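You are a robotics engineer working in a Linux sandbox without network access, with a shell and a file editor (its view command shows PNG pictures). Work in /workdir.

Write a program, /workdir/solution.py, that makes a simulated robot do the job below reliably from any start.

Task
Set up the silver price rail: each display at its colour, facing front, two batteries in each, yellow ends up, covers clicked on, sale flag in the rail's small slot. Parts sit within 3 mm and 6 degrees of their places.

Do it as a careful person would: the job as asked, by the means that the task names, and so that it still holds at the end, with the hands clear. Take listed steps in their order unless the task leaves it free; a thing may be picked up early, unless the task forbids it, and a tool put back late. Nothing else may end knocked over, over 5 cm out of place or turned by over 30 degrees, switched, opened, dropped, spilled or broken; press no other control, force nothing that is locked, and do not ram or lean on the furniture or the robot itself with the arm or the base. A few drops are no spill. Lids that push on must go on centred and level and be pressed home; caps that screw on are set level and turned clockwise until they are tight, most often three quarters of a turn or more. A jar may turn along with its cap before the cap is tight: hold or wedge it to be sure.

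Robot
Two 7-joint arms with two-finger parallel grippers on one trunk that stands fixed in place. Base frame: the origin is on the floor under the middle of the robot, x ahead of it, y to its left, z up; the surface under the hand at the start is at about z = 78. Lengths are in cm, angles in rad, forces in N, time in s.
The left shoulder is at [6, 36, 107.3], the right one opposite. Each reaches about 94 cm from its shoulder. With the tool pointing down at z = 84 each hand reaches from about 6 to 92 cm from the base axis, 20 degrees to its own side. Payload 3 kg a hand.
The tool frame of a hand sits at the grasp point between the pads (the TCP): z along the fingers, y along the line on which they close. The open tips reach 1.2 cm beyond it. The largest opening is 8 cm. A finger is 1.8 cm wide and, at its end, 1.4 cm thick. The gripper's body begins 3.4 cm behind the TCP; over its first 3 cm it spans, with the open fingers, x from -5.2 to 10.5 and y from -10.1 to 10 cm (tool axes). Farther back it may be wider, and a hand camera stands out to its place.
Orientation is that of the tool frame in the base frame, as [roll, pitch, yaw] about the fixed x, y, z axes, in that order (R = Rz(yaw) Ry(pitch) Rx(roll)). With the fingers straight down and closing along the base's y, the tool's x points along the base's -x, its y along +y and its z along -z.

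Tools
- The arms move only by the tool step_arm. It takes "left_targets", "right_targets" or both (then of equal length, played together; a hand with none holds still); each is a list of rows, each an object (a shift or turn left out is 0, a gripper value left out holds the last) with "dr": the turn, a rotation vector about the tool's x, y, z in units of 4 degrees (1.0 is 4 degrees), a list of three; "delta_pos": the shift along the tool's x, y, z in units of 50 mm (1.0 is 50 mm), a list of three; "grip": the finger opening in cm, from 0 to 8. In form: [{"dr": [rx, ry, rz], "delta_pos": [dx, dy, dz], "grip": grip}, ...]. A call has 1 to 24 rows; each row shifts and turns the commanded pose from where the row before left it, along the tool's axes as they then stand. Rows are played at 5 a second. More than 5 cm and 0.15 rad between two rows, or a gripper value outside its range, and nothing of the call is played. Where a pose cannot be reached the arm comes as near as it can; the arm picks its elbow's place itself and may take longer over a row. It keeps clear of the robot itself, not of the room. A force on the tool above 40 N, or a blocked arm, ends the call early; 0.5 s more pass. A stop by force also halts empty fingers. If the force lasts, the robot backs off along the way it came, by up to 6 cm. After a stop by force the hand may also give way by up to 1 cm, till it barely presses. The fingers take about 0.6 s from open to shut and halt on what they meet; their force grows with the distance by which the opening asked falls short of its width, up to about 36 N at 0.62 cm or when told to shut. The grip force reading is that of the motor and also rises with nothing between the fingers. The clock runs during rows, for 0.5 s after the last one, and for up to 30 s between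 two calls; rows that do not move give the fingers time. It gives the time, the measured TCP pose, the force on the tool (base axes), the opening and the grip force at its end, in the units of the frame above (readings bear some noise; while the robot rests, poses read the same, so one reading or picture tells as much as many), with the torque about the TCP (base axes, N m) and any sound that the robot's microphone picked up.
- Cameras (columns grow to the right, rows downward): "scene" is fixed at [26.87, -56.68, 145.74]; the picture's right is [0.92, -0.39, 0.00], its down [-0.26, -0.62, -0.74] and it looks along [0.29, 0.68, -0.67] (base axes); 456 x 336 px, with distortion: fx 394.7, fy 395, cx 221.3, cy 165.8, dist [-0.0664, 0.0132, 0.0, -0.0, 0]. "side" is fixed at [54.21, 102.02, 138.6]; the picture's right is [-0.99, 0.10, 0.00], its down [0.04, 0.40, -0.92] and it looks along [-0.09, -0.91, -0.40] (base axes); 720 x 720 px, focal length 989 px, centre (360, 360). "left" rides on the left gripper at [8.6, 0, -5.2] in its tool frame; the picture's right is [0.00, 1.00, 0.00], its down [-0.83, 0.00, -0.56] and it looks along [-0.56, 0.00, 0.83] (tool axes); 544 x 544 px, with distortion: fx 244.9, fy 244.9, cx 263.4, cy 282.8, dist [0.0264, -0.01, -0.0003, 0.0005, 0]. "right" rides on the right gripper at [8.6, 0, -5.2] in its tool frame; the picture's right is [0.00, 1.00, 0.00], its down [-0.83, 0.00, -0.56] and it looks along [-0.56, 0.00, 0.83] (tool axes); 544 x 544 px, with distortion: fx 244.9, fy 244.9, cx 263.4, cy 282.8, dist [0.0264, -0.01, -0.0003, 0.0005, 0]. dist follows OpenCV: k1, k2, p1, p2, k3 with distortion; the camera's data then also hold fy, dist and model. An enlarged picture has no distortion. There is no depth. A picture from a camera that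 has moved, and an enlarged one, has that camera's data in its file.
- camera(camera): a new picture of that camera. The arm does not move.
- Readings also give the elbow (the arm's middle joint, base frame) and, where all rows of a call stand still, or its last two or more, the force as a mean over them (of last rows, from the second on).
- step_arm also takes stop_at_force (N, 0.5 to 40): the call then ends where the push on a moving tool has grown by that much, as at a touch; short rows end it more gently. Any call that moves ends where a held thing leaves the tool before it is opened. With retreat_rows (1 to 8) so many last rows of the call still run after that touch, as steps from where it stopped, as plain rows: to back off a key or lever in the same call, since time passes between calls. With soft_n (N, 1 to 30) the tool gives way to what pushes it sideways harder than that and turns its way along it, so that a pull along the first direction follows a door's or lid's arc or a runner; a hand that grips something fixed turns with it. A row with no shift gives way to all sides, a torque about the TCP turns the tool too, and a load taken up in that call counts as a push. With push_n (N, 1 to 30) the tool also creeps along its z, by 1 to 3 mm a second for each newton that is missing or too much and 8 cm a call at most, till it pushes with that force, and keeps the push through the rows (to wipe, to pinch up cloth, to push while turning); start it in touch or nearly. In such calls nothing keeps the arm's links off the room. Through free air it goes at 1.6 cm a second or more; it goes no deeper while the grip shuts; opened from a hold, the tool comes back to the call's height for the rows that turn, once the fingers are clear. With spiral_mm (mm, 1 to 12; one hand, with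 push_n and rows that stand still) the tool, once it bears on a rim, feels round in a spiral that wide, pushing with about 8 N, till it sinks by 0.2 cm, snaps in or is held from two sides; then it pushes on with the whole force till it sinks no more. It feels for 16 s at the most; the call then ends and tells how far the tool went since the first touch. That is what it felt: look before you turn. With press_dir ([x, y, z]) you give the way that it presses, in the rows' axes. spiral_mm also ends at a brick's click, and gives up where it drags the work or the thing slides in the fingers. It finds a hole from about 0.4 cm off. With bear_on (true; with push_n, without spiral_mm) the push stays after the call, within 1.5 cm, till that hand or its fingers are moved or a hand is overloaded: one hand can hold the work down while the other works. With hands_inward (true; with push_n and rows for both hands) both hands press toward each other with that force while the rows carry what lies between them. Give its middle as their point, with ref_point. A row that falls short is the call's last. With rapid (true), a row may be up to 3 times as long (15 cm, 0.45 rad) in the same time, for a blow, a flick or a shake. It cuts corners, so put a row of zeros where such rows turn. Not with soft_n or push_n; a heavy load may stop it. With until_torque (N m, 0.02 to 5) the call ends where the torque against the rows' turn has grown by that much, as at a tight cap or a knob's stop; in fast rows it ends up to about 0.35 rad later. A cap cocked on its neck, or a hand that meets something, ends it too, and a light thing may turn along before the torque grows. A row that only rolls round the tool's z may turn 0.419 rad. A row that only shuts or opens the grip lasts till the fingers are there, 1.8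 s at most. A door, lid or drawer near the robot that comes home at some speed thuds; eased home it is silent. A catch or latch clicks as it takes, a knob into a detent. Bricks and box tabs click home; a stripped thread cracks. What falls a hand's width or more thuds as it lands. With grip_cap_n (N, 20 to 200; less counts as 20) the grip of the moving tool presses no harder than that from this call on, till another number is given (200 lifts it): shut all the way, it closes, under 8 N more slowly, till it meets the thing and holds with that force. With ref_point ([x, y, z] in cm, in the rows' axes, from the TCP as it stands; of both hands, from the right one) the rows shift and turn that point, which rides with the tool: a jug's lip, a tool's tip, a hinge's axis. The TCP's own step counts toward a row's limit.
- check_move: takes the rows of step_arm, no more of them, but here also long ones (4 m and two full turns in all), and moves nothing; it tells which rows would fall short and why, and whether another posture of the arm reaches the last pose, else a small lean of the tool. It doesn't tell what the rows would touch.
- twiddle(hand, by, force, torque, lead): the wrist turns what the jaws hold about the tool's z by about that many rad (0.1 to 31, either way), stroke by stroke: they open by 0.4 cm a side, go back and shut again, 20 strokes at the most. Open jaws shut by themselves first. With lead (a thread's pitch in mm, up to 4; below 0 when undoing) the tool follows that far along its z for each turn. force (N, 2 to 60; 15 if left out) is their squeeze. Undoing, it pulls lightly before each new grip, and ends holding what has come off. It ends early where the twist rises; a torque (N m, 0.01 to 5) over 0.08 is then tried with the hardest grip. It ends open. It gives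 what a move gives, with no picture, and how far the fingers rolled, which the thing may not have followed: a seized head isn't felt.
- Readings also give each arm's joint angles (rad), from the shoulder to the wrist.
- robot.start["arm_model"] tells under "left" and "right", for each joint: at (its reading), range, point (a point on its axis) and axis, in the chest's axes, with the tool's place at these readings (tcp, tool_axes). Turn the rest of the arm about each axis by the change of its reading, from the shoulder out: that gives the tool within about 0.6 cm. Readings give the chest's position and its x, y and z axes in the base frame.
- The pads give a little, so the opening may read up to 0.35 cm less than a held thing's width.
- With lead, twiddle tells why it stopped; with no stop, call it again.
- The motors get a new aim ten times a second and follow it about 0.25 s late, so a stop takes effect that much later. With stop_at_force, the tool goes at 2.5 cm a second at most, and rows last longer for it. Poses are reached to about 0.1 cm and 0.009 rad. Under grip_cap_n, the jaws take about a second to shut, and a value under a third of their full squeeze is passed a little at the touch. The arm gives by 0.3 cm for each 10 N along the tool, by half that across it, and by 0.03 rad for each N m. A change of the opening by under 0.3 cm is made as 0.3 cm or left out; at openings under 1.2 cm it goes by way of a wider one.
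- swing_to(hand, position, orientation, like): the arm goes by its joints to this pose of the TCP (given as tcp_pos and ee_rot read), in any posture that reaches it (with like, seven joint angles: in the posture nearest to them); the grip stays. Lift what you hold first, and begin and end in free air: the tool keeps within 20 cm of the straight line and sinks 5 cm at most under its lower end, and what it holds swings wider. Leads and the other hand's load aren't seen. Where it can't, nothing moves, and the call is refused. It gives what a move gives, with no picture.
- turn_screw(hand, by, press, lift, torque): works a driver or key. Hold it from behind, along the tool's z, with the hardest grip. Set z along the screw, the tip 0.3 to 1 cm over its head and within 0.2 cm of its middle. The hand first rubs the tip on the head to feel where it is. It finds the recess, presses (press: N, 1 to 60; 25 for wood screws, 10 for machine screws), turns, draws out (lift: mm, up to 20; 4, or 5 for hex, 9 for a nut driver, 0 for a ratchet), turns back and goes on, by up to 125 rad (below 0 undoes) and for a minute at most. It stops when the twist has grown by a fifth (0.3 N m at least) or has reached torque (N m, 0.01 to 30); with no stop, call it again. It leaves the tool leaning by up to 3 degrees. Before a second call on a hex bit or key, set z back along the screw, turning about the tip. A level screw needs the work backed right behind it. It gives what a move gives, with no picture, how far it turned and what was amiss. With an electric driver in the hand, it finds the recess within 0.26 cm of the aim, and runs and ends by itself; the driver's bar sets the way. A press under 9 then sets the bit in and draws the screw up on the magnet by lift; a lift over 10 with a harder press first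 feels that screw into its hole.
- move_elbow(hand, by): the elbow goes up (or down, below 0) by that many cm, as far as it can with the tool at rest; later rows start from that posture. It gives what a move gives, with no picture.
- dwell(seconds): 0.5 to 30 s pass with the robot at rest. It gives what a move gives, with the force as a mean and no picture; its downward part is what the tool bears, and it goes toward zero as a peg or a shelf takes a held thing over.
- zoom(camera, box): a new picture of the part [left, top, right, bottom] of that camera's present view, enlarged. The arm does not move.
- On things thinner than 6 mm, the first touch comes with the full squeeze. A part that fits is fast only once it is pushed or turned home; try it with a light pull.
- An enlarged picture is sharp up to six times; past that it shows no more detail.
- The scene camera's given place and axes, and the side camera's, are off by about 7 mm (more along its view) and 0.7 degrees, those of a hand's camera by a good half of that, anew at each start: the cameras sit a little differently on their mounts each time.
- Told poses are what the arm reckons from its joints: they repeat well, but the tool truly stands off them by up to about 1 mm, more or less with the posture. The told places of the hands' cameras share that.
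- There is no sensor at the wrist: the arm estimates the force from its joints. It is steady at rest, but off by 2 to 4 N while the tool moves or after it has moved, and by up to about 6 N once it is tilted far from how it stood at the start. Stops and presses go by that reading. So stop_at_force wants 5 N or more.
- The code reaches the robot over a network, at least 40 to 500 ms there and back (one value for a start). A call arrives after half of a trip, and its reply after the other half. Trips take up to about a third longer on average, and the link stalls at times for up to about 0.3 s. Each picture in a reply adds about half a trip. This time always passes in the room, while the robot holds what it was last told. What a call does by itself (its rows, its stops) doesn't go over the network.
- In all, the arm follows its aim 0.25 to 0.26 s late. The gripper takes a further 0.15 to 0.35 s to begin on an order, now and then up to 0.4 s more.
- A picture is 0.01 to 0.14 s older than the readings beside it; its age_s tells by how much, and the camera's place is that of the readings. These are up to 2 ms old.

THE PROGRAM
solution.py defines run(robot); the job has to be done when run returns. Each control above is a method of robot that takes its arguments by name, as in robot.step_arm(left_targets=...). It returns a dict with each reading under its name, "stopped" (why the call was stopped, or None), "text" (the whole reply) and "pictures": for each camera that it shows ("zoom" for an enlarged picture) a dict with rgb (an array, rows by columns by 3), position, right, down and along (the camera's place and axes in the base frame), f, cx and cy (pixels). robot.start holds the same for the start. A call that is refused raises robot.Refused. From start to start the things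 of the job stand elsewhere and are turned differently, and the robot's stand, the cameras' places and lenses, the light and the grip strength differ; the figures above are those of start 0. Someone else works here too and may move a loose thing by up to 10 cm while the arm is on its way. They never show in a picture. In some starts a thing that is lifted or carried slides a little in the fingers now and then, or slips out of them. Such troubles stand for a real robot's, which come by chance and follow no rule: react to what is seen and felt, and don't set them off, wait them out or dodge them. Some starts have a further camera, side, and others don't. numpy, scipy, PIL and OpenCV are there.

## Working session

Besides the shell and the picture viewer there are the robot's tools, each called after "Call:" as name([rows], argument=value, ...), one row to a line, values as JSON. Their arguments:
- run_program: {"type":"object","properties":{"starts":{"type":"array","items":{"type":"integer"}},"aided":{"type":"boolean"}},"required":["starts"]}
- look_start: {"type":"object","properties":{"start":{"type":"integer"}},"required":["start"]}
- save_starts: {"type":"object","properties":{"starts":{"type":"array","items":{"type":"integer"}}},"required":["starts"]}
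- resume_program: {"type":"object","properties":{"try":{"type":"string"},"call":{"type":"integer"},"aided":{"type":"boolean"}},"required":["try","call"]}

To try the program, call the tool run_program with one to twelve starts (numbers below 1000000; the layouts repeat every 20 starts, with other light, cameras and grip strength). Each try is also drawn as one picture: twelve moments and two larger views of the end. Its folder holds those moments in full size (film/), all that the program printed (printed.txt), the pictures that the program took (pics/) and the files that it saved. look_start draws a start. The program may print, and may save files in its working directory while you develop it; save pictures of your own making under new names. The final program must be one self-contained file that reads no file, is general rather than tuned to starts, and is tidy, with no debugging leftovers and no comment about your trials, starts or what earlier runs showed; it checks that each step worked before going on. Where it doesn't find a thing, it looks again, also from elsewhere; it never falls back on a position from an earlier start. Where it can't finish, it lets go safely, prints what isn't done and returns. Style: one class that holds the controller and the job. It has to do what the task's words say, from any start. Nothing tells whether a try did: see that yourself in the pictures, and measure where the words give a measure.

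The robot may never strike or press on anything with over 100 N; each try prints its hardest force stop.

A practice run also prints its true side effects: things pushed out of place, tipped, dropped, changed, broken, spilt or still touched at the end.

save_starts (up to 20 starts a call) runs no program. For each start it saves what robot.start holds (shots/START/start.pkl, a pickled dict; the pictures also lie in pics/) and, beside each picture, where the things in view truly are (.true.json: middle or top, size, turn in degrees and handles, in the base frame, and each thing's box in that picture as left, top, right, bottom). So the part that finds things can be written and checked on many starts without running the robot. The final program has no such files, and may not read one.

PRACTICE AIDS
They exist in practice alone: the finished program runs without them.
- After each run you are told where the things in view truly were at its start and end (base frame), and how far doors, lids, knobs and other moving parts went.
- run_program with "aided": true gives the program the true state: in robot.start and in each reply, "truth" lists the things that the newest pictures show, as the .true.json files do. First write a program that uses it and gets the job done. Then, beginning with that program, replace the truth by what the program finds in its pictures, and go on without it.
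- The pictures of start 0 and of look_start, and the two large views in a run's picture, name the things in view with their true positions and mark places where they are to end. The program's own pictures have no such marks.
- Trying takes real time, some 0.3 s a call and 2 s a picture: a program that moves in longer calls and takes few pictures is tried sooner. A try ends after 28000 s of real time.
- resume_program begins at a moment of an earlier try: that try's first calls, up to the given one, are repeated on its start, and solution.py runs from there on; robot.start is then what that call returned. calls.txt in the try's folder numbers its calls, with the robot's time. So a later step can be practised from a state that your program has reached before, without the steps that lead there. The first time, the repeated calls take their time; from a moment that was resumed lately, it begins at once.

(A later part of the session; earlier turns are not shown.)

Call:
run_program(starts=[4,8,14,7,2,10,11,12,13,15,16,17], aided=true)

```text
start 4: the program ran to its end; ended at 783 s after 414 calls; force stops 0; side effects: none; picture: runs/031_start4/film.png
truly, at the start (base frame, cm): price display middle [53.5, 9.1, 82.0], turned -90.0 degrees; battery middle [53.0, -11.0, 81.9], turned -90.0 degrees; battery middle [53.0, -15.5, 81.9], turned -90.0 degrees; price display middle [53.5, -2.3, 82.0], turned -90.0 degrees; battery middle [53.0, -20.0, 81.9], turned -90.0 degrees; battery middle [48.0, -11.0, 81.9], turned -90.0 degrees; price display middle [53.5, 20.5, 82.0], turned -90.0 degrees; battery middle [48.0, -15.5, 81.9], turned -90.0 degrees; battery middle [48.0, -20.0, 81.9], turned -90.0 degrees; sale flag middle [61.8, -18.5, 83.6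], turned -90.0 degrees; battery cover middle [47.5, 9.1, 80.4], turned -90.0 degrees; battery cover middle [47.5, -2.3, 80.4], turned -90.0 degrees; battery cover middle [46.3, 18.7, 80.4], turned 44.0 degrees; parts board middle [55.3, 1.5, 79.6], turned -90.0 degrees; price rail middle [62.5, 6.0, 80.9], turned -90.0 degrees; delivery note middle [74.4, -15.0, 78.0], turned -95.0 degrees
truly, at the end (base frame, cm): price display middle [62.5, 18.5, 84.4], turned -90.0 degrees; battery middle [62.4, 16.5, 86.6], turned -102.0 degrees; battery middle [62.6, 6.5, 86.6], turned -45.0 degrees; price display middle [62.5, 8.5, 84.4], turned -90.0 degrees; battery middle [62.4, -3.5, 86.6], turned -45.0 degrees; battery middle [62.5, 20.5, 86.6], turned -45.0 degrees; price display middle [62.5, -1.5, 84.4], turned -90.0 degrees; battery middle [62.6, 10.5, 86.6], turned -46.0 degrees; battery middle [62.5, 0.5, 86.6], turned -46.0 degrees; sale flag middle [62.5, -9.0, 85.8], turned -90.0 degrees; battery cover middle [62.5, 8.5, 88.2], turned -90.0 degrees; battery cover middle [62.5, -1.5, 88.2], turned -90.0 degrees; battery cover middle [62.5, 18.5, 88.2], turned 90.0 degrees
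truly, parts that move: right bench drawer slides from 0 (shut) to 380 (open) mm: 0 at the start, 0 to 0 on the way, 0 at the end
dR1; dL1; dL1; bL1; bL1; bL1; bL1; bR0 not yet SLIP@177 z88.21 swing_to@208 refind battery@178 True [ 52.99 -10.92  81.88] up1.00 e[-0.01  0.08 -0.02  0.    0.54  0.  ]; bL1; bL1; cL0 not yet SLIP@273 z91.94 heard thud@273 refind cover@274 True [45.65 -2.07 80.25] up-1.00 e[  0.05  -0.07  -0.15  57.6  179.82 180.  ]; cL1; cL0 not yet SLIP@316 z91.81 refind cover@317 True [51.84 18.26 80.33] up1.00 e[ 0.04  0.06 -0.07 -0.07  1.38  0.  ]; cL1; cR1 pass@356 ok; sR1; The price rail is set up.
real 1957 cpu 121 pics 147

start 8: the program ran to its end; ended at 640 s after 328 calls; force stops 0; side effects: wj cell4 on the floor; picture: runs/031_start8/film.png
truly, at the start (base frame, cm): price display middle [53.5, 14.1, 82.0], turned -90.0 degrees; battery middle [53.0, -6.0, 81.9], turned -90.0 degrees; battery middle [53.0, -10.5, 81.9], turned -90.0 degrees; price display middle [53.5, 2.7, 82.0], turned -90.0 degrees; battery middle [53.0, -15.0, 81.9], turned -90.0 degrees; battery middle [48.0, -6.0, 81.9], turned -90.0 degrees; price display middle [53.5, 25.5, 82.0], turned -90.0 degrees; battery middle [48.0, -10.5, 81.9], turned -90.0 degrees; battery middle [48.0, -15.0, 81.9], turned -90.0 degrees; sale flag middle [61.8, -13.5, 83.6], turned -90.0 degrees; battery cover middle [47.5, 14.1, 80.4], turned -90.0 degrees; battery cover middle [47.5, 2.7, 80.4], turned -90.0 degrees; battery cover middle [47.8, 28.0, 80.4], turned 79.0 degrees; price rail middle [62.5, 11.0, 80.9], turned -90.0 degrees; spray bottle trigger middle [89.8, 12.1, 100.5], turned to -0.0 degrees (shut 0.0, open 20.0); delivery note middle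 [74.4, -10.0, 78.0], turned -95.0 degrees
truly, at the end (base frame, cm): price display middle [62.5, 23.5, 84.4], turned -90.0 degrees; battery middle [53.0, -6.0, 81.9], turned -90.0 degrees; battery middle [62.6, 11.5, 86.6], turned -24.0 degrees; price display middle [62.5, 13.5, 84.4], turned -90.0 degrees; battery middle [62.5, 1.5, 86.6], turned -46.0 degrees; battery middle [48.0, -6.0, 81.9], turned -90.0 degrees; price display middle [62.5, 3.5, 84.4], turned -90.0 degrees; battery middle [22.7, -17.9, 0.5], turned 6.0 degrees; battery middle [62.5, 5.5, 86.6], turned -45.0 degrees; sale flag middle [61.8, -13.5, 83.6], turned -90.0 degrees; battery cover middle [47.5, 14.1, 80.4], turned -90.0 degrees; battery cover middle [47.5, 2.7, 80.4], turned -90.0 degrees; battery cover middle [47.8, 28.0, 80.4], turned 79.0 degrees
truly, parts that move: spray bottle trigger turns from 0 (shut) to 20 (open) degrees: -0 at the start, -0 to -0 on the way, -0 at the end; right bench drawer slides from 0 (shut) to 380 (open) mm: 0 at the start, 0 to 0 on the way, 0 at the end
dL1; dL1; dL1; bL1; bL1; bR0 not yet SLIP@133 z88.06 swing_to@162 refind battery@134 True [ 53.14 -10.53  81.74] up1.00 e[ 0.14 -0.03 -0.16  0.    0.36  0.  ]; bR1; SLIP@199 z92.43 heard thud@200 swing_to@292 swing_to@316 refind battery@200 False [ 48.03 -10.51  91.17] up1.00 e[ 0.03 -4.51  9.27  0.    1.06  0.  ]
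Stopped: a battery was lost. Not fitted: sale flag, battery, battery, battery, cover, cover, cover.
SLIP@199 z92.43 heard thud@200 swing_to@292 swing_to@316 refind battery@200 False [ 48.03 -10.51  91.17] up1.00 e[ 0.03 -4.51  9.27  0.    1.06  0.  ] real 1427 cpu 160 pics 129

start 14: the program ran to its end; ended at 939 s after 570 calls; force stops 0; side effects: none; picture: runs/031_start14/film.png
truly, at the start (base frame, cm): price display middle [63.5, 9.1, 82.0], turned -90.0 degrees; battery middle [63.0, -11.0, 81.9], turned -90.0 degrees; battery middle [63.0, -15.5, 81.9], turned -90.0 degrees; price display middle [63.5, -2.3, 82.0], turned -90.0 degrees; battery middle [63.0, -20.0, 81.9], turned -90.0 degrees; battery middle [58.0, -11.0, 81.9], turned -90.0 degrees; price display middle [63.5, 20.5, 82.0], turned -90.0 degrees; battery middle [58.0, -15.5, 81.9], turned -90.0 degrees; battery middle [58.0, -20.0, 81.9], turned -90.0 degrees; sale flag middle [71.8, -18.5, 83.6], turned -90.0 degrees; battery cover middle [55.6, 7.8, 80.4], turned -55.0 degrees; battery cover middle [57.5, -2.3, 80.4], turned -90.0 degrees; battery cover middle [57.5, 20.5, 80.4], turned -90.0 degrees; parts board middle [65.3, 1.5, 79.6], turned -90.0 degrees; price rail middle [72.5, 6.0, 80.9], turned -90.0 degrees
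truly, at the end (base frame, cm): price display middle [72.6, 18.4, 84.4], turned -90.0 degrees; battery middle [72.6, 16.5, 86.6], turned -79.0 degrees; battery middle [62.6, 5.4, 80.4], turned 94.0 degrees; price display middle [64.7, 7.6, 80.5], turned -86.0 degrees; battery middle [72.6, -3.6, 86.6], turned -79.0 degrees; battery middle [72.6, 20.5, 86.6], turned -60.0 degrees; price display middle [72.6, -1.6, 84.4], turned -90.0 degrees; battery middle [62.2, 9.4, 80.4], turned -86.0 degrees; battery middle [72.6, 0.4, 86.6], turned -102.0 degrees; sale flag middle [71.6, -18.5, 83.6], turned -90.0 degrees; battery cover middle [60.9, 7.3, 80.5], turned -86.0 degrees; battery cover middle [72.6, -1.6, 88.2], turned -90.0 degrees; battery cover middle [72.6, 18.4, 88.2], turned -90.0 degrees
truly, parts that move: right bench drawer slides from 0 (shut) to 380 (open) mm: 0 at the start, 0 to 0 on the way, 0 at the end
dL1; dL1; dL1 slid 0.5; bR1; bR1; bR0 not yet SLIP@141 z93.67 heard thud@141 refind battery@142 True [65.44 -5.54 79.83] up-0.03 e[ 0.04  0.06 -0.07  0.   91.45 90.  ]; bL1 slid 1.0; bL1; bL1; bL1 pass@241 ok pass@254 ok; cL1; cL1 not yet push@331 push@349; cL0 not yet nofit dis M174 0.28 refind rail@374 True [72.55  5.94 80.89] up1.00 e[ 1.15 -0.06 -1.01 -0.07  0.08 29.  ] nofit dis M178 0.25 refind rail@387 True [72.59  5.95 80.83] up1.00 e[ 1.19 -0.05 -1.17 -0.07  0.1  31.  ] nofit dis M181 0.29 refind rail@400 True [72.62  5.95 80.83] up1.00 e[ 1.22 -0.05 -1.17 -0.09  0.08 32.  ] refind cover@415 True [60.94  7.34 80.42] up-0.02 e[ 0.04  0.04 -0.08 -0.04 91.35 90.  ]; cL1; cL0 not yet nograsp@467 refind cover@468 True [60.95  7.35 80.43] up-0.02 e[ 0.05  0.05 -0.07 -0.08 91.33 90.  ]; cL0 not yet nograsp@483 refind cover@484 True [60.94  7.38 80.47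] up-0.02 e[ 0.04  0.08 -0.03 -0.12 91.42 90.  ]; cL0 not yet nograsp@499 refind cover@500 True [60.96  7.34 80.41] up-0.02 e[ 0.06  0.04 -0.09 -0.03 91.26 90.  ]; cL0 not yet nograsp@515 refind cover@516 True [60.94  7.36 80.44] up-0.02 e[ 0.04  0.06 -0.06 -0.03 91.39 90.  ]; cL0 not yet nograsp@531 refind cover@532 True [60.93  7.35 80.44] up-0.02 e[ 0.03  0.05 -0.06 -0.15 91.35 90.  ]; cL0 not yet nograsp@557 refind cover@558 True [60.95  7.36 80.44] up-0.02 e[ 0.05  0.06 -0.06 -0.08 91.36 90.  ]; Stopped: a cover could not be brought home. Not fitted: sale flag, cover.
real 2842 cpu 189 pics 200

start 7: the program ran to its end; ended at 792 s after 605 calls; force stops 0; side effects: none; picture: runs/031_start7/film.png
truly, at the start (base frame, cm): price display middle [63.5, 4.1, 82.0], turned -90.0 degrees; battery middle [63.0, -16.0, 81.9], turned -90.0 degrees; battery middle [63.0, -20.5, 81.9], turned -90.0 degrees; price display middle [63.5, -7.3, 82.0], turned -90.0 degrees; battery middle [63.0, -25.0, 81.9], turned -90.0 degrees; battery middle [58.0, -16.0, 81.9], turned -90.0 degrees; price display middle [63.5, 15.5, 82.0], turned -90.0 degrees; battery middle [58.0, -20.5, 81.9], turned -90.0 degrees; battery middle [58.0, -25.0, 81.9], turned -90.0 degrees; sale flag middle [71.8, -23.5, 83.6], turned -90.0 degrees; battery cover middle [57.5, 4.1, 80.4], turned -90.0 degrees; battery cover middle [58.0, -10.0, 80.4], turned 84.0 degrees; battery cover middle [57.5, 15.5, 80.4], turned -90.0 degrees; parts board middle [65.3, -3.5, 79.6], turned -90.0 degrees; price rail middle [72.5, 1.0, 80.9], turned -90.0 degrees
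truly, at the end (base frame, cm): price display middle [72.5, 13.5, 84.4], turned -90.0 degrees; battery middle [72.4, 11.5, 86.6], turned -90.0 degrees; battery middle [72.6, 1.5, 86.6], turned -91.0 degrees; price display middle [72.5, 3.5, 84.4], turned -90.0 degrees; battery middle [72.5, -8.5, 86.6], turned -79.0 degrees; battery middle [72.5, 15.5, 86.6], turned -45.0 degrees; price display middle [72.5, -6.5, 84.4], turned -90.0 degrees; battery middle [72.6, 5.5, 86.6], turned 106.0 degrees; battery middle [72.5, -4.4, 86.6], turned -90.0 degrees; sale flag middle [72.5, -14.0, 85.8], turned -90.0 degrees; battery cover middle [72.5, 3.5, 88.2], turned -90.0 degrees; battery cover middle [72.5, -6.5, 88.2], turned 90.0 degrees; battery cover middle [72.5, 13.5, 88.2], turned -90.0 degrees
truly, parts that move: right bench drawer slides from 0 (shut) to 380 (open) mm: 0 at the start, 0 to 0 on the way, 0 at the end
dR1; dL1; dL1; bR10 slid 0.4 slid 0.6 slid 0.6 slid 0.6; bR5 slid 0.5 slid 0.5; bR1; bR14 not yet slid 0.5 slid 0.5 slid 0.5 slid 0.5 refind battery@411 True [ 59.78 -20.64  81.48] up-0.00 e[-0.12 -0.04 -0.22  0.   90.18 90.  ]; bL1; bL1; bL1 pass@473 ok; cR1 swing_to@505; cR1; cL1; sR1; The price rail is set up.
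real 2335 cpu 132 pics 227

start 2: the program ran to its end; ended at 565 s after 353 calls; force stops 0; side effects: none; picture: runs/031_start2/film.png
truly, at the start (base frame, cm): price display middle [43.5, 9.1, 82.0], turned -90.0 degrees; battery middle [43.0, -11.0, 81.9], turned -90.0 degrees; battery middle [43.0, -15.5, 81.9], turned -90.0 degrees; price display middle [43.5, -2.3, 82.0], turned -90.0 degrees; battery middle [43.0, -20.0, 81.9], turned -90.0 degrees; battery middle [38.0, -11.0, 81.9], turned -90.0 degrees; price display middle [43.5, 20.5, 82.0], turned -90.0 degrees; battery middle [38.0, -15.5, 81.9], turned -90.0 degrees; battery middle [38.0, -20.0, 81.9], turned -90.0 degrees; sale flag middle [51.8, -18.5, 83.6], turned -90.0 degrees; battery cover middle [35.8, 8.6, 80.4], turned -117.0 degrees; battery cover middle [37.5, -2.3, 80.4], turned -90.0 degrees; battery cover middle [37.8, 21.4, 80.4], turned -105.0 degrees; crumpled paper middle [63.1, -0.5, 79.6]; price rail middle [52.5, 6.0, 80.9], turned -90.0 degrees; parts board middle [45.3, 1.5, 79.6], turned -90.0 degrees
truly, at the end (base frame, cm): price display middle [52.5, 18.6, 84.4], turned -90.0 degrees; battery middle [52.5, 16.6, 86.6], turned -25.0 degrees; battery middle [52.5, 6.5, 86.6], turned -45.0 degrees; price display middle [52.5, 8.5, 84.4], turned -90.0 degrees; battery middle [52.5, -3.6, 86.6], turned -88.0 degrees; battery middle [52.5, 20.6, 86.6], turned -90.0 degrees; price display middle [52.5, -1.5, 84.4], turned -90.0 degrees; battery middle [52.5, 10.5, 86.6], turned -45.0 degrees; battery middle [52.5, 0.5, 86.6], turned -45.0 degrees; sale flag middle [52.5, -9.0, 85.8], turned -90.0 degrees; battery cover middle [52.5,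 8.5, 88.2], turned -90.0 degrees; battery cover middle [52.5, -1.5, 88.2], turned -90.0 degrees; battery cover middle [52.5, 18.6, 88.2], turned -90.0 degrees
truly, parts that move: spray bottle trigger turns from 0 (shut) to 20 (open) degrees: -0 at the start, -0 to -0 on the way, -0 at the end; right bench drawer slides from 0 (shut) to 380 (open) mm: 0 at the start, 0 to 0 on the way, 0 at the end
dR1; dR1 slid 2.1 slid 0.5; dR1; bR1; bR1; bR1; bR1; bR0 not yet SLIP@176 z87.21 refind battery@177 True [ 42.93 -11.02  81.96] up1.00 e[-0.07 -0.02  0.06  0.    0.53  0.  ]; bR1; bR1; cR1; cR1; cR1; sR1; The price rail is set up.
real 1480 cpu 96 pics 129

start 10: the program ran to its end; ended at 461 s after 311 calls; force stops 0; side effects: none; picture: runs/031_start10/film.png
truly, at the start (base frame, cm): price display middle [48.5, 19.1, 82.0], turned -90.0 degrees; battery middle [48.0, -1.0, 81.9], turned -90.0 degrees; battery middle [48.0, -5.5, 81.9], turned -90.0 degrees; price display middle [48.5, 7.7, 82.0], turned -90.0 degrees; battery middle [48.0, -10.0, 81.9], turned -90.0 degrees; battery middle [43.0, -1.0, 81.9], turned -90.0 degrees; price display middle [48.5, 30.5, 82.0], turned -90.0 degrees; battery middle [43.0, -5.5, 81.9], turned -90.0 degrees; battery middle [43.0, -10.0, 81.9], turned -90.0 degrees; sale flag middle [56.8, -8.5, 83.6], turned -90.0 degrees; battery cover middle [42.5, 19.1, 80.4], turned -90.0 degrees; battery cover middle [42.5, 7.7, 80.4], turned -90.0 degrees; battery cover middle [41.4, 31.8, 80.4], turned 88.0 degrees; sample cup middle [74.0, 30.5, 80.9], turned -90.0 degrees; price rail middle [57.5, 16.0, 80.9], turned -90.0 degrees; spray bottle trigger middle [84.8, 17.0, 100.5], turned to -0.0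 degrees (shut 0.0, open 20.0)
truly, at the end (base frame, cm): price display middle [57.5, 28.5, 84.4], turned -90.0 degrees; battery middle [57.5, 26.6, 86.6], turned -90.0 degrees; battery middle [57.5, 16.5, 86.6], turned -46.0 degrees; price display middle [57.5, 18.5, 84.4], turned -90.0 degrees; battery middle [57.5, 6.5, 86.6], turned -47.0 degrees; battery middle [57.5, 30.5, 86.6], turned -43.0 degrees; price display middle [57.5, 8.5, 84.4], turned -90.0 degrees; battery middle [57.5, 20.5, 86.6], turned -46.0 degrees; battery middle [57.5, 10.5, 86.6], turned -47.0 degrees; sale flag middle [57.5, 1.0, 85.8], turned -90.0 degrees; battery cover middle [57.5, 18.5, 88.2], turned -90.0 degrees; battery cover middle [57.5, 8.5, 88.2], turned -90.0 degrees; battery cover middle [57.5, 28.5, 88.2], turned 90.0 degrees
truly, parts that move: spray bottle trigger turns from 0 (shut) to 20 (open) degrees: -0 at the start, -0 to -0 on the way, -0 at the end; right bench drawer slides from 0 (shut) to 380 (open) mm: 0 at the start, 0 to 0 on the way, 0 at the end
dL1; dL1 slid 1.9; dL1; bL1; bL1; bL1; bL1; bL1; bL1; cL1; cL1; cL1; sL1; The price rail is set up.
real 1323 cpu 66 pics 109

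start 11: the program ran to its end; ended at 630 s after 343 calls; force stops 0; side effects: none; picture: runs/031_start11/film.png
truly, at the start (base frame, cm): price display middle [43.5, 14.1, 82.0], turned -90.0 degrees; battery middle [43.0, -6.0, 81.9], turned -90.0 degrees; battery middle [43.0, -10.5, 81.9], turned -90.0 degrees; price display middle [43.5, 2.7, 82.0], turned -90.0 degrees; battery middle [43.0, -15.0, 81.9], turned -90.0 degrees; battery middle [38.0, -6.0, 81.9], turned -90.0 degrees; price display middle [43.5, 25.5, 82.0], turned -90.0 degrees; battery middle [38.0, -10.5, 81.9], turned -90.0 degrees; battery middle [38.0, -15.0, 81.9], turned -90.0 degrees; sale flag middle [51.8, -13.5, 83.6], turned -90.0 degrees; battery cover middle [37.5, 14.1, 80.4], turned -90.0 degrees; battery cover middle [37.5, 2.7, 80.4], turned -90.0 degrees; battery cover middle [37.5, 25.5, 80.4], turned -90.0 degrees; sample cup middle [69.0, 25.5, 80.9], turned -90.0 degrees; spray bottle trigger middle [79.8, 12.0, 100.5], turned to -0.0 degrees (shut 0.0, open 20.0); delivery note middle [64.4, -10.0, 78.0], turned -95.0 degrees
truly, at the end (base frame, cm): price display middle [52.5, 23.5, 84.4], turned -90.0 degrees; battery middle [52.5, 21.5, 86.6], turned -45.0 degrees; battery middle [52.4, 11.5, 86.6], turned -47.0 degrees; price display middle [52.5, 13.5, 84.4], turned -90.0 degrees; battery middle [52.5, 1.6, 86.6], turned -44.0 degrees; battery middle [52.5, 25.5, 86.6], turned -47.0 degrees; price display middle [52.5, 3.5, 84.4], turned -90.0 degrees; battery middle [52.5, 15.4, 86.6], turned -90.0 degrees; battery middle [52.5, 5.5, 86.6], turned -56.0 degrees; sale flag middle [52.7, -4.0, 85.8], turned -90.0 degrees;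 battery cover middle [52.5, 13.5, 88.2], turned -90.0 degrees; battery cover middle [52.5, 3.5, 88.2], turned -90.0 degrees; battery cover middle [52.5, 23.5, 88.2], turned -90.0 degrees
truly, parts that move: spray bottle trigger turns from 0 (shut) to 20 (open) degrees: -0 at the start, -0 to -0 on the way, -0 at the end; right bench drawer slides from 0 (shut) to 380 (open) mm: 0 at the start, 0 to 0 on the way, 0 at the end
dR1; dL1; dL1; bL1; bR0 not yet SLIP@121 z87.05 refind battery@122 True [ 38.08 -14.9   81.88] up1.00 e[ 0.08  0.1  -0.02  0.    0.36  0.  ]; bR1 swing_to@146; bR1 slid 1.2; bR1; bR1; bL1 slid 1.9; cL1; cL1; cL1; sL1; The price rail is set up.
real 1617 cpu 77 pics 118

start 12: the program ran to its end; ended at 567 s after 315 calls; force stops 0; side effects: none; picture: runs/031_start12/film.png
truly, at the start (base frame, cm): price display middle [48.5, 9.1, 82.0], turned -90.0 degrees; battery middle [48.0, -11.0, 81.9], turned -90.0 degrees; battery middle [48.0, -15.5, 81.9], turned -90.0 degrees; price display middle [48.5, -2.3, 82.0], turned -90.0 degrees; battery middle [48.0, -20.0, 81.9], turned -90.0 degrees; battery middle [43.0, -11.0, 81.9], turned -90.0 degrees; price display middle [48.5, 20.5, 82.0], turned -90.0 degrees; battery middle [43.0, -15.5, 81.9], turned -90.0 degrees; battery middle [43.0, -20.0, 81.9], turned -90.0 degrees; sale flag middle [56.8, -18.5, 83.6], turned -90.0 degrees; battery cover middle [41.1, 8.3, 80.4], turned 115.0 degrees; battery cover middle [42.5, -2.3, 80.4], turned -90.0 degrees; battery cover middle [42.5, 20.5, 80.4], turned -90.0 degrees; delivery note middle [69.4, -15.0, 78.0], turned -95.0 degrees; ink pad middle [83.4, -16.0, 78.8], turned 0.0 degrees; crumpled paper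 middle [68.1, -0.6, 79.6]
truly, at the end (base frame, cm): price display middle [57.5, 18.5, 84.4], turned -90.0 degrees; battery middle [57.4, 16.5, 86.6], turned -43.0 degrees; battery middle [57.6, 6.4, 86.6], turned -45.0 degrees; price display middle [57.5, 8.4, 84.4], turned -90.0 degrees; battery middle [57.5, -3.5, 86.6], turned -90.0 degrees; battery middle [57.5, 20.4, 86.6], turned -49.0 degrees; price display middle [57.5, -1.5, 84.4], turned -90.0 degrees; battery middle [57.6, 10.4, 86.6], turned -45.0 degrees; battery middle [57.5, 0.5, 86.6], turned -90.0 degrees; sale flag middle [57.5, -9.0, 85.8], turned -90.0 degrees; battery cover middle [57.5, 8.4, 88.2], turned 90.0 degrees; battery cover middle [57.5, -1.5, 88.2], turned -90.0 degrees; battery cover middle [57.5, 18.5, 88.2], turned -90.0 degrees
truly, parts that move: right bench drawer slides from 0 (shut) to 380 (open) mm: 0 at the start, 0 to 0 on the way, 0 at the end
dR1; dR1; dR1; bR1; bR1; bR1; bR1; bR1; bL1 swing_to@204; cL1; cL1; cL1; sR1; The price rail is set up.
real 1463 cpu 65 pics 109

start 13: the program ran to its end; ended at 630 s after 308 calls; force stops 0; side effects: none; picture: runs/031_start13/film.png
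truly, at the start (base frame, cm): price display middle [43.5, 14.1, 82.0], turned -90.0 degrees; battery middle [43.0, -6.0, 81.9], turned -90.0 degrees; battery middle [43.0, -10.5, 81.9], turned -90.0 degrees; price display middle [43.5, 2.7, 82.0], turned -90.0 degrees; battery middle [43.0, -15.0, 81.9], turned -90.0 degrees; battery middle [38.0, -6.0, 81.9], turned -90.0 degrees; price display middle [43.5, 25.5, 82.0], turned -90.0 degrees; battery middle [38.0, -10.5, 81.9], turned -90.0 degrees; battery middle [38.0, -15.0, 81.9], turned -90.0 degrees; sale flag middle [51.8, -13.5, 83.6], turned -90.0 degrees; battery cover middle [37.5, 14.1, 80.4], turned -90.0 degrees; battery cover middle [37.5, 2.7, 80.4], turned -90.0 degrees; battery cover middle [36.1, 27.3, 80.4], turned -176.0 degrees; sample cup middle [69.0, 25.5, 80.9], turned -90.0 degrees; parts board middle [45.3, 6.5, 79.6], turned -90.0 degrees; price rail middle [52.5, 11.0, 80.9], turned -90.0 degrees
truly, at the end (base frame, cm): price display middle [52.5, 23.4, 84.4], turned -90.0 degrees; battery middle [52.5, 21.4, 86.6], turned -90.0 degrees; battery middle [52.4, 11.5, 86.6], turned -46.0 degrees; price display middle [52.5, 13.5, 84.4], turned -90.0 degrees; battery middle [52.5, 1.4, 86.6], turned -44.0 degrees; battery middle [52.5, 25.5, 86.6], turned -45.0 degrees; price display middle [52.5, 3.5, 84.4], turned -90.0 degrees; battery middle [52.4, 15.4, 86.6], turned -51.0 degrees; battery middle [52.4, 5.5, 86.6], turned -41.0 degrees; sale flag middle [52.5, -4.0, 85.8], turned -90.0 degrees; battery cover middle [52.5, 13.5, 88.2], turned -90.0 degrees; battery cover middle [52.5, 3.5, 88.2], turned -90.0 degrees; battery cover middle [52.5, 23.4, 88.2], turned 90.0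 degrees
truly, parts that move: right bench drawer slides from 0 (shut) to 380 (open) mm: 0 at the start, 0 to 0 on the way, 0 at the end
dR1; dL1; dL1; bL1; bL1; bL1; bL1; bL1; bL1; cL1; cL1; cL1; sL1; The price rail is set up.
real 1612 cpu 65 pics 107

start 15: the program ran to its end; ended at 601 s after 378 calls; force stops 0; side effects: wj cell5 on the floor; picture: runs/031_start15/film.png
truly, at the start (base frame, cm): price display middle [58.5, 9.1, 82.0], turned -90.0 degrees; battery middle [58.0, -11.0, 81.9], turned -90.0 degrees; battery middle [58.0, -15.5, 81.9], turned -90.0 degrees; price display middle [58.5, -2.3, 82.0], turned -90.0 degrees; battery middle [58.0, -20.0, 81.9], turned -90.0 degrees; battery middle [53.0, -11.0, 81.9], turned -90.0 degrees; price display middle [58.5, 20.5, 82.0], turned -90.0 degrees; battery middle [53.0, -15.5, 81.9], turned -90.0 degrees; battery middle [53.0, -20.0, 81.9], turned -90.0 degrees; sale flag middle [66.8, -18.5, 83.6], turned -90.0 degrees; battery cover middle [52.5, 9.1, 80.4], turned -90.0 degrees; battery cover middle [52.5, -2.3, 80.4], turned -90.0 degrees; battery cover middle [52.5, 20.5, 80.4], turned -90.0 degrees; delivery note middle [79.4, -15.0, 78.0], turned -95.0 degrees; price rail middle [67.5, 6.0, 80.9], turned -90.0 degrees; parts board middle [60.3, 1.5, 79.6], turned -90.0 degrees
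truly, at the end (base frame, cm): price display middle [67.5, 18.5, 84.4], turned -90.0 degrees; battery middle [58.0, -11.0, 81.9], turned -90.0 degrees; battery middle [58.0, -15.5, 81.9], turned -90.0 degrees; price display middle [67.5, 8.5, 84.4], turned -90.0 degrees; battery middle [67.5, -3.4, 86.6], turned -90.0 degrees; battery middle [53.0, -11.0, 81.9], turned -90.0 degrees; price display middle [67.5, -1.5, 84.4], turned -90.0 degrees; battery middle [53.0, -15.5, 81.9], turned -90.0 degrees; battery middle [12.8, -21.9, 0.5], turned 116.0 degrees; sale flag middle [66.7, -18.5, 83.6], turned -90.0 degrees; battery cover middle [52.5, 9.1, 80.4], turned -90.0 degrees; battery cover middle [52.5, -2.3, 80.4], turned -90.0 degrees; battery cover middle [52.5, 20.5, 80.4], turned -90.0 degrees
truly, parts that move: right bench drawer slides from 0 (shut) to 380 (open) mm: 0 at the start, 0 to 0 on the way, 0 at the end
dL1; dL1; dL1; bR1; slid 0.4 slid 0.5 heard thud, thud@252 swing_to@308 swing_to@332 refind battery@252 False [ 52.47 -19.97  82.79] up1.00 e[-0.53 -4.47  0.89  0.    1.01  0.  ]
Stopped: a battery was lost. Not fitted: sale flag, battery, battery, battery, battery, battery, cover, cover, cover.
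slid 0.4 slid 0.5 heard thud, thud@252 swing_to@308 swing_to@332 refind battery@252 False [ 52.47 -19.97  82.79] up1.00 e[-0.53 -4.47  0.89  0.    1.01  0.  ] real 1464 cpu 154 pics 155

start 16: the program ran to its end; ended at 723 s after 391 calls; force stops 0; side effects: none; picture: runs/031_start16/film.png
truly, at the start (base frame, cm): price display middle [58.5, 14.1, 82.0], turned -90.0 degrees; battery middle [58.0, -6.0, 81.9], turned -90.0 degrees; battery middle [58.0, -10.5, 81.9], turned -90.0 degrees; price display middle [58.5, 2.7, 82.0], turned -90.0 degrees; battery middle [58.0, -15.0, 81.9], turned -90.0 degrees; battery middle [53.0, -6.0, 81.9], turned -90.0 degrees; price display middle [58.5, 25.5, 82.0], turned -90.0 degrees; battery middle [53.0, -10.5, 81.9], turned -90.0 degrees; battery middle [53.0, -15.0, 81.9], turned -90.0 degrees; sale flag middle [66.8, -13.5, 83.6], turned -90.0 degrees; battery cover middle [52.5, 14.1, 80.4], turned -90.0 degrees; battery cover middle [52.5, 2.7, 80.4], turned -90.0 degrees; battery cover middle [52.5, 25.5, 80.4], turned -90.0 degrees; parts board middle [60.3, 6.5, 79.6], turned -90.0 degrees; price rail middle [67.5, 11.0, 80.9], turned -90.0 degrees
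truly, at the end (base frame, cm): price display middle [67.5, 23.5, 84.4], turned -90.0 degrees; battery middle [67.6, 21.5, 86.6], turned -90.0 degrees; battery middle [67.6, 11.5, 86.6], turned -45.0 degrees; price display middle [67.5, 13.5, 84.4], turned -90.0 degrees; battery middle [67.5, 1.4, 86.6], turned -45.0 degrees; battery middle [67.5, 25.5, 86.6], turned -45.0 degrees; price display middle [67.5, 3.5, 84.4], turned -90.0 degrees; battery middle [67.6, 15.4, 86.6], turned -77.0 degrees; battery middle [67.5, 5.5, 86.6], turned -32.0 degrees; sale flag middle [67.5, -4.0, 85.8], turned -90.0 degrees; battery cover middle [67.5, 13.5, 88.2], turned -90.0 degrees; battery cover middle [67.5, 3.5, 88.2], turned -90.0 degrees; battery cover middle [67.5, 23.5, 88.2], turned -90.0 degrees
truly, parts that move: right bench drawer slides from 0 (shut) to 380 (open) mm: 0 at the start, 0 to 0 on the way, 0 at the end
dL1; dL1; dL0 not yet SLIP@74 z96.15 heard thud@74 refind display@75 True [60.89  6.79 82.65] up1.00 e[ 0.09 -0.01 -0.15 -0.09  0.14  0.  ]; dL1; bL1; bR0 not yet SLIP@133 z93.69 heard thud@133 refind battery@134 True [ 54.37 -12.82  83.27] up1.00 e[ 0.17  0.08 -0.13  0.    0.42  0.  ]; bL1; bL1; bL0 not yet SLIP@200 z93.73 heard thud@200 refind battery@201 True [55.67 -5.26 83.28] up1.00 e[ 0.07  0.04 -0.12  0.    0.08  0.  ]; bL0 not yet SLIP@219 z93.65 heard thud@219 refind battery@220 True [57.94 -0.86 80.69] up1.00 e[ 0.04  0.04 -0.11  0.    0.18  0.  ]; bL1; bL1; bL1; cL1; cL1; cL1; sR1; The price rail is set up.
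real 1804 cpu 112 pics 134

start 17: the program ran to its end; ended at 463 s after 311 calls; force stops 0; side effects: none; picture: runs/031_start17/film.png
truly, at the start (base frame, cm): price display middle [48.5, 14.1, 82.0], turned -90.0 degrees; battery middle [48.0, -6.0, 81.9], turned -90.0 degrees; battery middle [48.0, -10.5, 81.9], turned -90.0 degrees; price display middle [48.5, 2.7, 82.0], turned -90.0 degrees; battery middle [48.0, -15.0, 81.9], turned -90.0 degrees; battery middle [43.0, -6.0, 81.9], turned -90.0 degrees; price display middle [48.5, 25.5, 82.0], turned -90.0 degrees; battery middle [43.0, -10.5, 81.9], turned -90.0 degrees; battery middle [43.0, -15.0, 81.9], turned -90.0 degrees; sale flag middle [56.8, -13.5, 83.6], turned -90.0 degrees; battery cover middle [42.5, 14.1, 80.4], turned -90.0 degrees; battery cover middle [42.5, 2.7, 80.4], turned -90.0 degrees; battery cover middle [42.5, 25.5, 80.4], turned -90.0 degrees; spray bottle trigger middle [84.8, 12.1, 100.5], turned to -0.0 degrees (shut 0.0, open 20.0); price rail middle [57.5, 11.0, 80.9], turned -90.0 degrees; crumpled paper middle [68.1, 4.5, 79.6]
truly, at the end (base frame, cm): price display middle [57.5, 23.5, 84.4], turned -90.0 degrees; battery middle [57.5, 21.5, 86.6], turned -91.0 degrees; battery middle [57.5, 11.5, 86.6], turned -45.0 degrees; price display middle [57.5, 13.5, 84.4], turned -90.0 degrees; battery middle [57.5, 1.6, 86.6], turned -45.0 degrees; battery middle [57.5, 25.5, 86.6], turned -46.0 degrees; price display middle [57.5, 3.5, 84.4], turned -90.0 degrees; battery middle [57.5, 15.4, 86.6], turned -45.0 degrees; battery middle [57.5, 5.5, 86.6], turned -45.0 degrees; sale flag middle [57.5, -4.0, 85.8], turned -90.0 degrees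; battery cover middle [57.5, 13.5, 88.2], turned -90.0 degrees; battery cover middle [57.5, 3.5, 88.2], turned -90.0 degrees; battery cover middle [57.5, 23.5, 88.2], turned -91.0 degrees
truly, parts that move: spray bottle trigger turns from 0 (shut) to 20 (open) degrees: -0 at the start, -0 to -0 on the way, -0 at the end
dR1; dL1; dL1; bL1; bL1; bL1; bL1; bL1; bL1; cL1; cL1; cL1; sL1; The price rail is set up.
real 1221 cpu 63 pics 108
```

```bash
cd /workdir; ls; ls dev; ls runs | tail -30; wc -l dev/src/*.py
```

```text
dev
pics
runs
shots
solution.py
start0
chk.py
col1.py
e1.py
e2.py
ed.py
fit1.py
fit2.py
h.py
hx.py
last.sh
lib.py
mk.sh
mont.py
off.py
p1.py
p2.py
rep.py
s1.py
src
src_v1
src_v2
t1.py
t10.py
t11.py
t2.py
t3.py
t4.py
t5.py
t6.py
t7.py
t8.py
t9.py
vis.py
wrap.py
x1.py
x2.py
017_start34
017_start46
018_start0
019_start0
020_start0
021_start14
021_start3
021_start7
021_start8
022_start0
023_start0
024_start3
025_start3
026_start3
027_start3
028_start3
029_start3
030_start3
031_start10
031_start11
031_start12
031_start13
031_start14
031_start15
031_start16
031_start17
031_start2
031_start4
031_start7
031_start8
  351 dev/src/a_head.py
  224 dev/src/b_ctl.py
  224 dev/src/c_vis.py
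  434 dev/src/d_job.py
 1233 total
```

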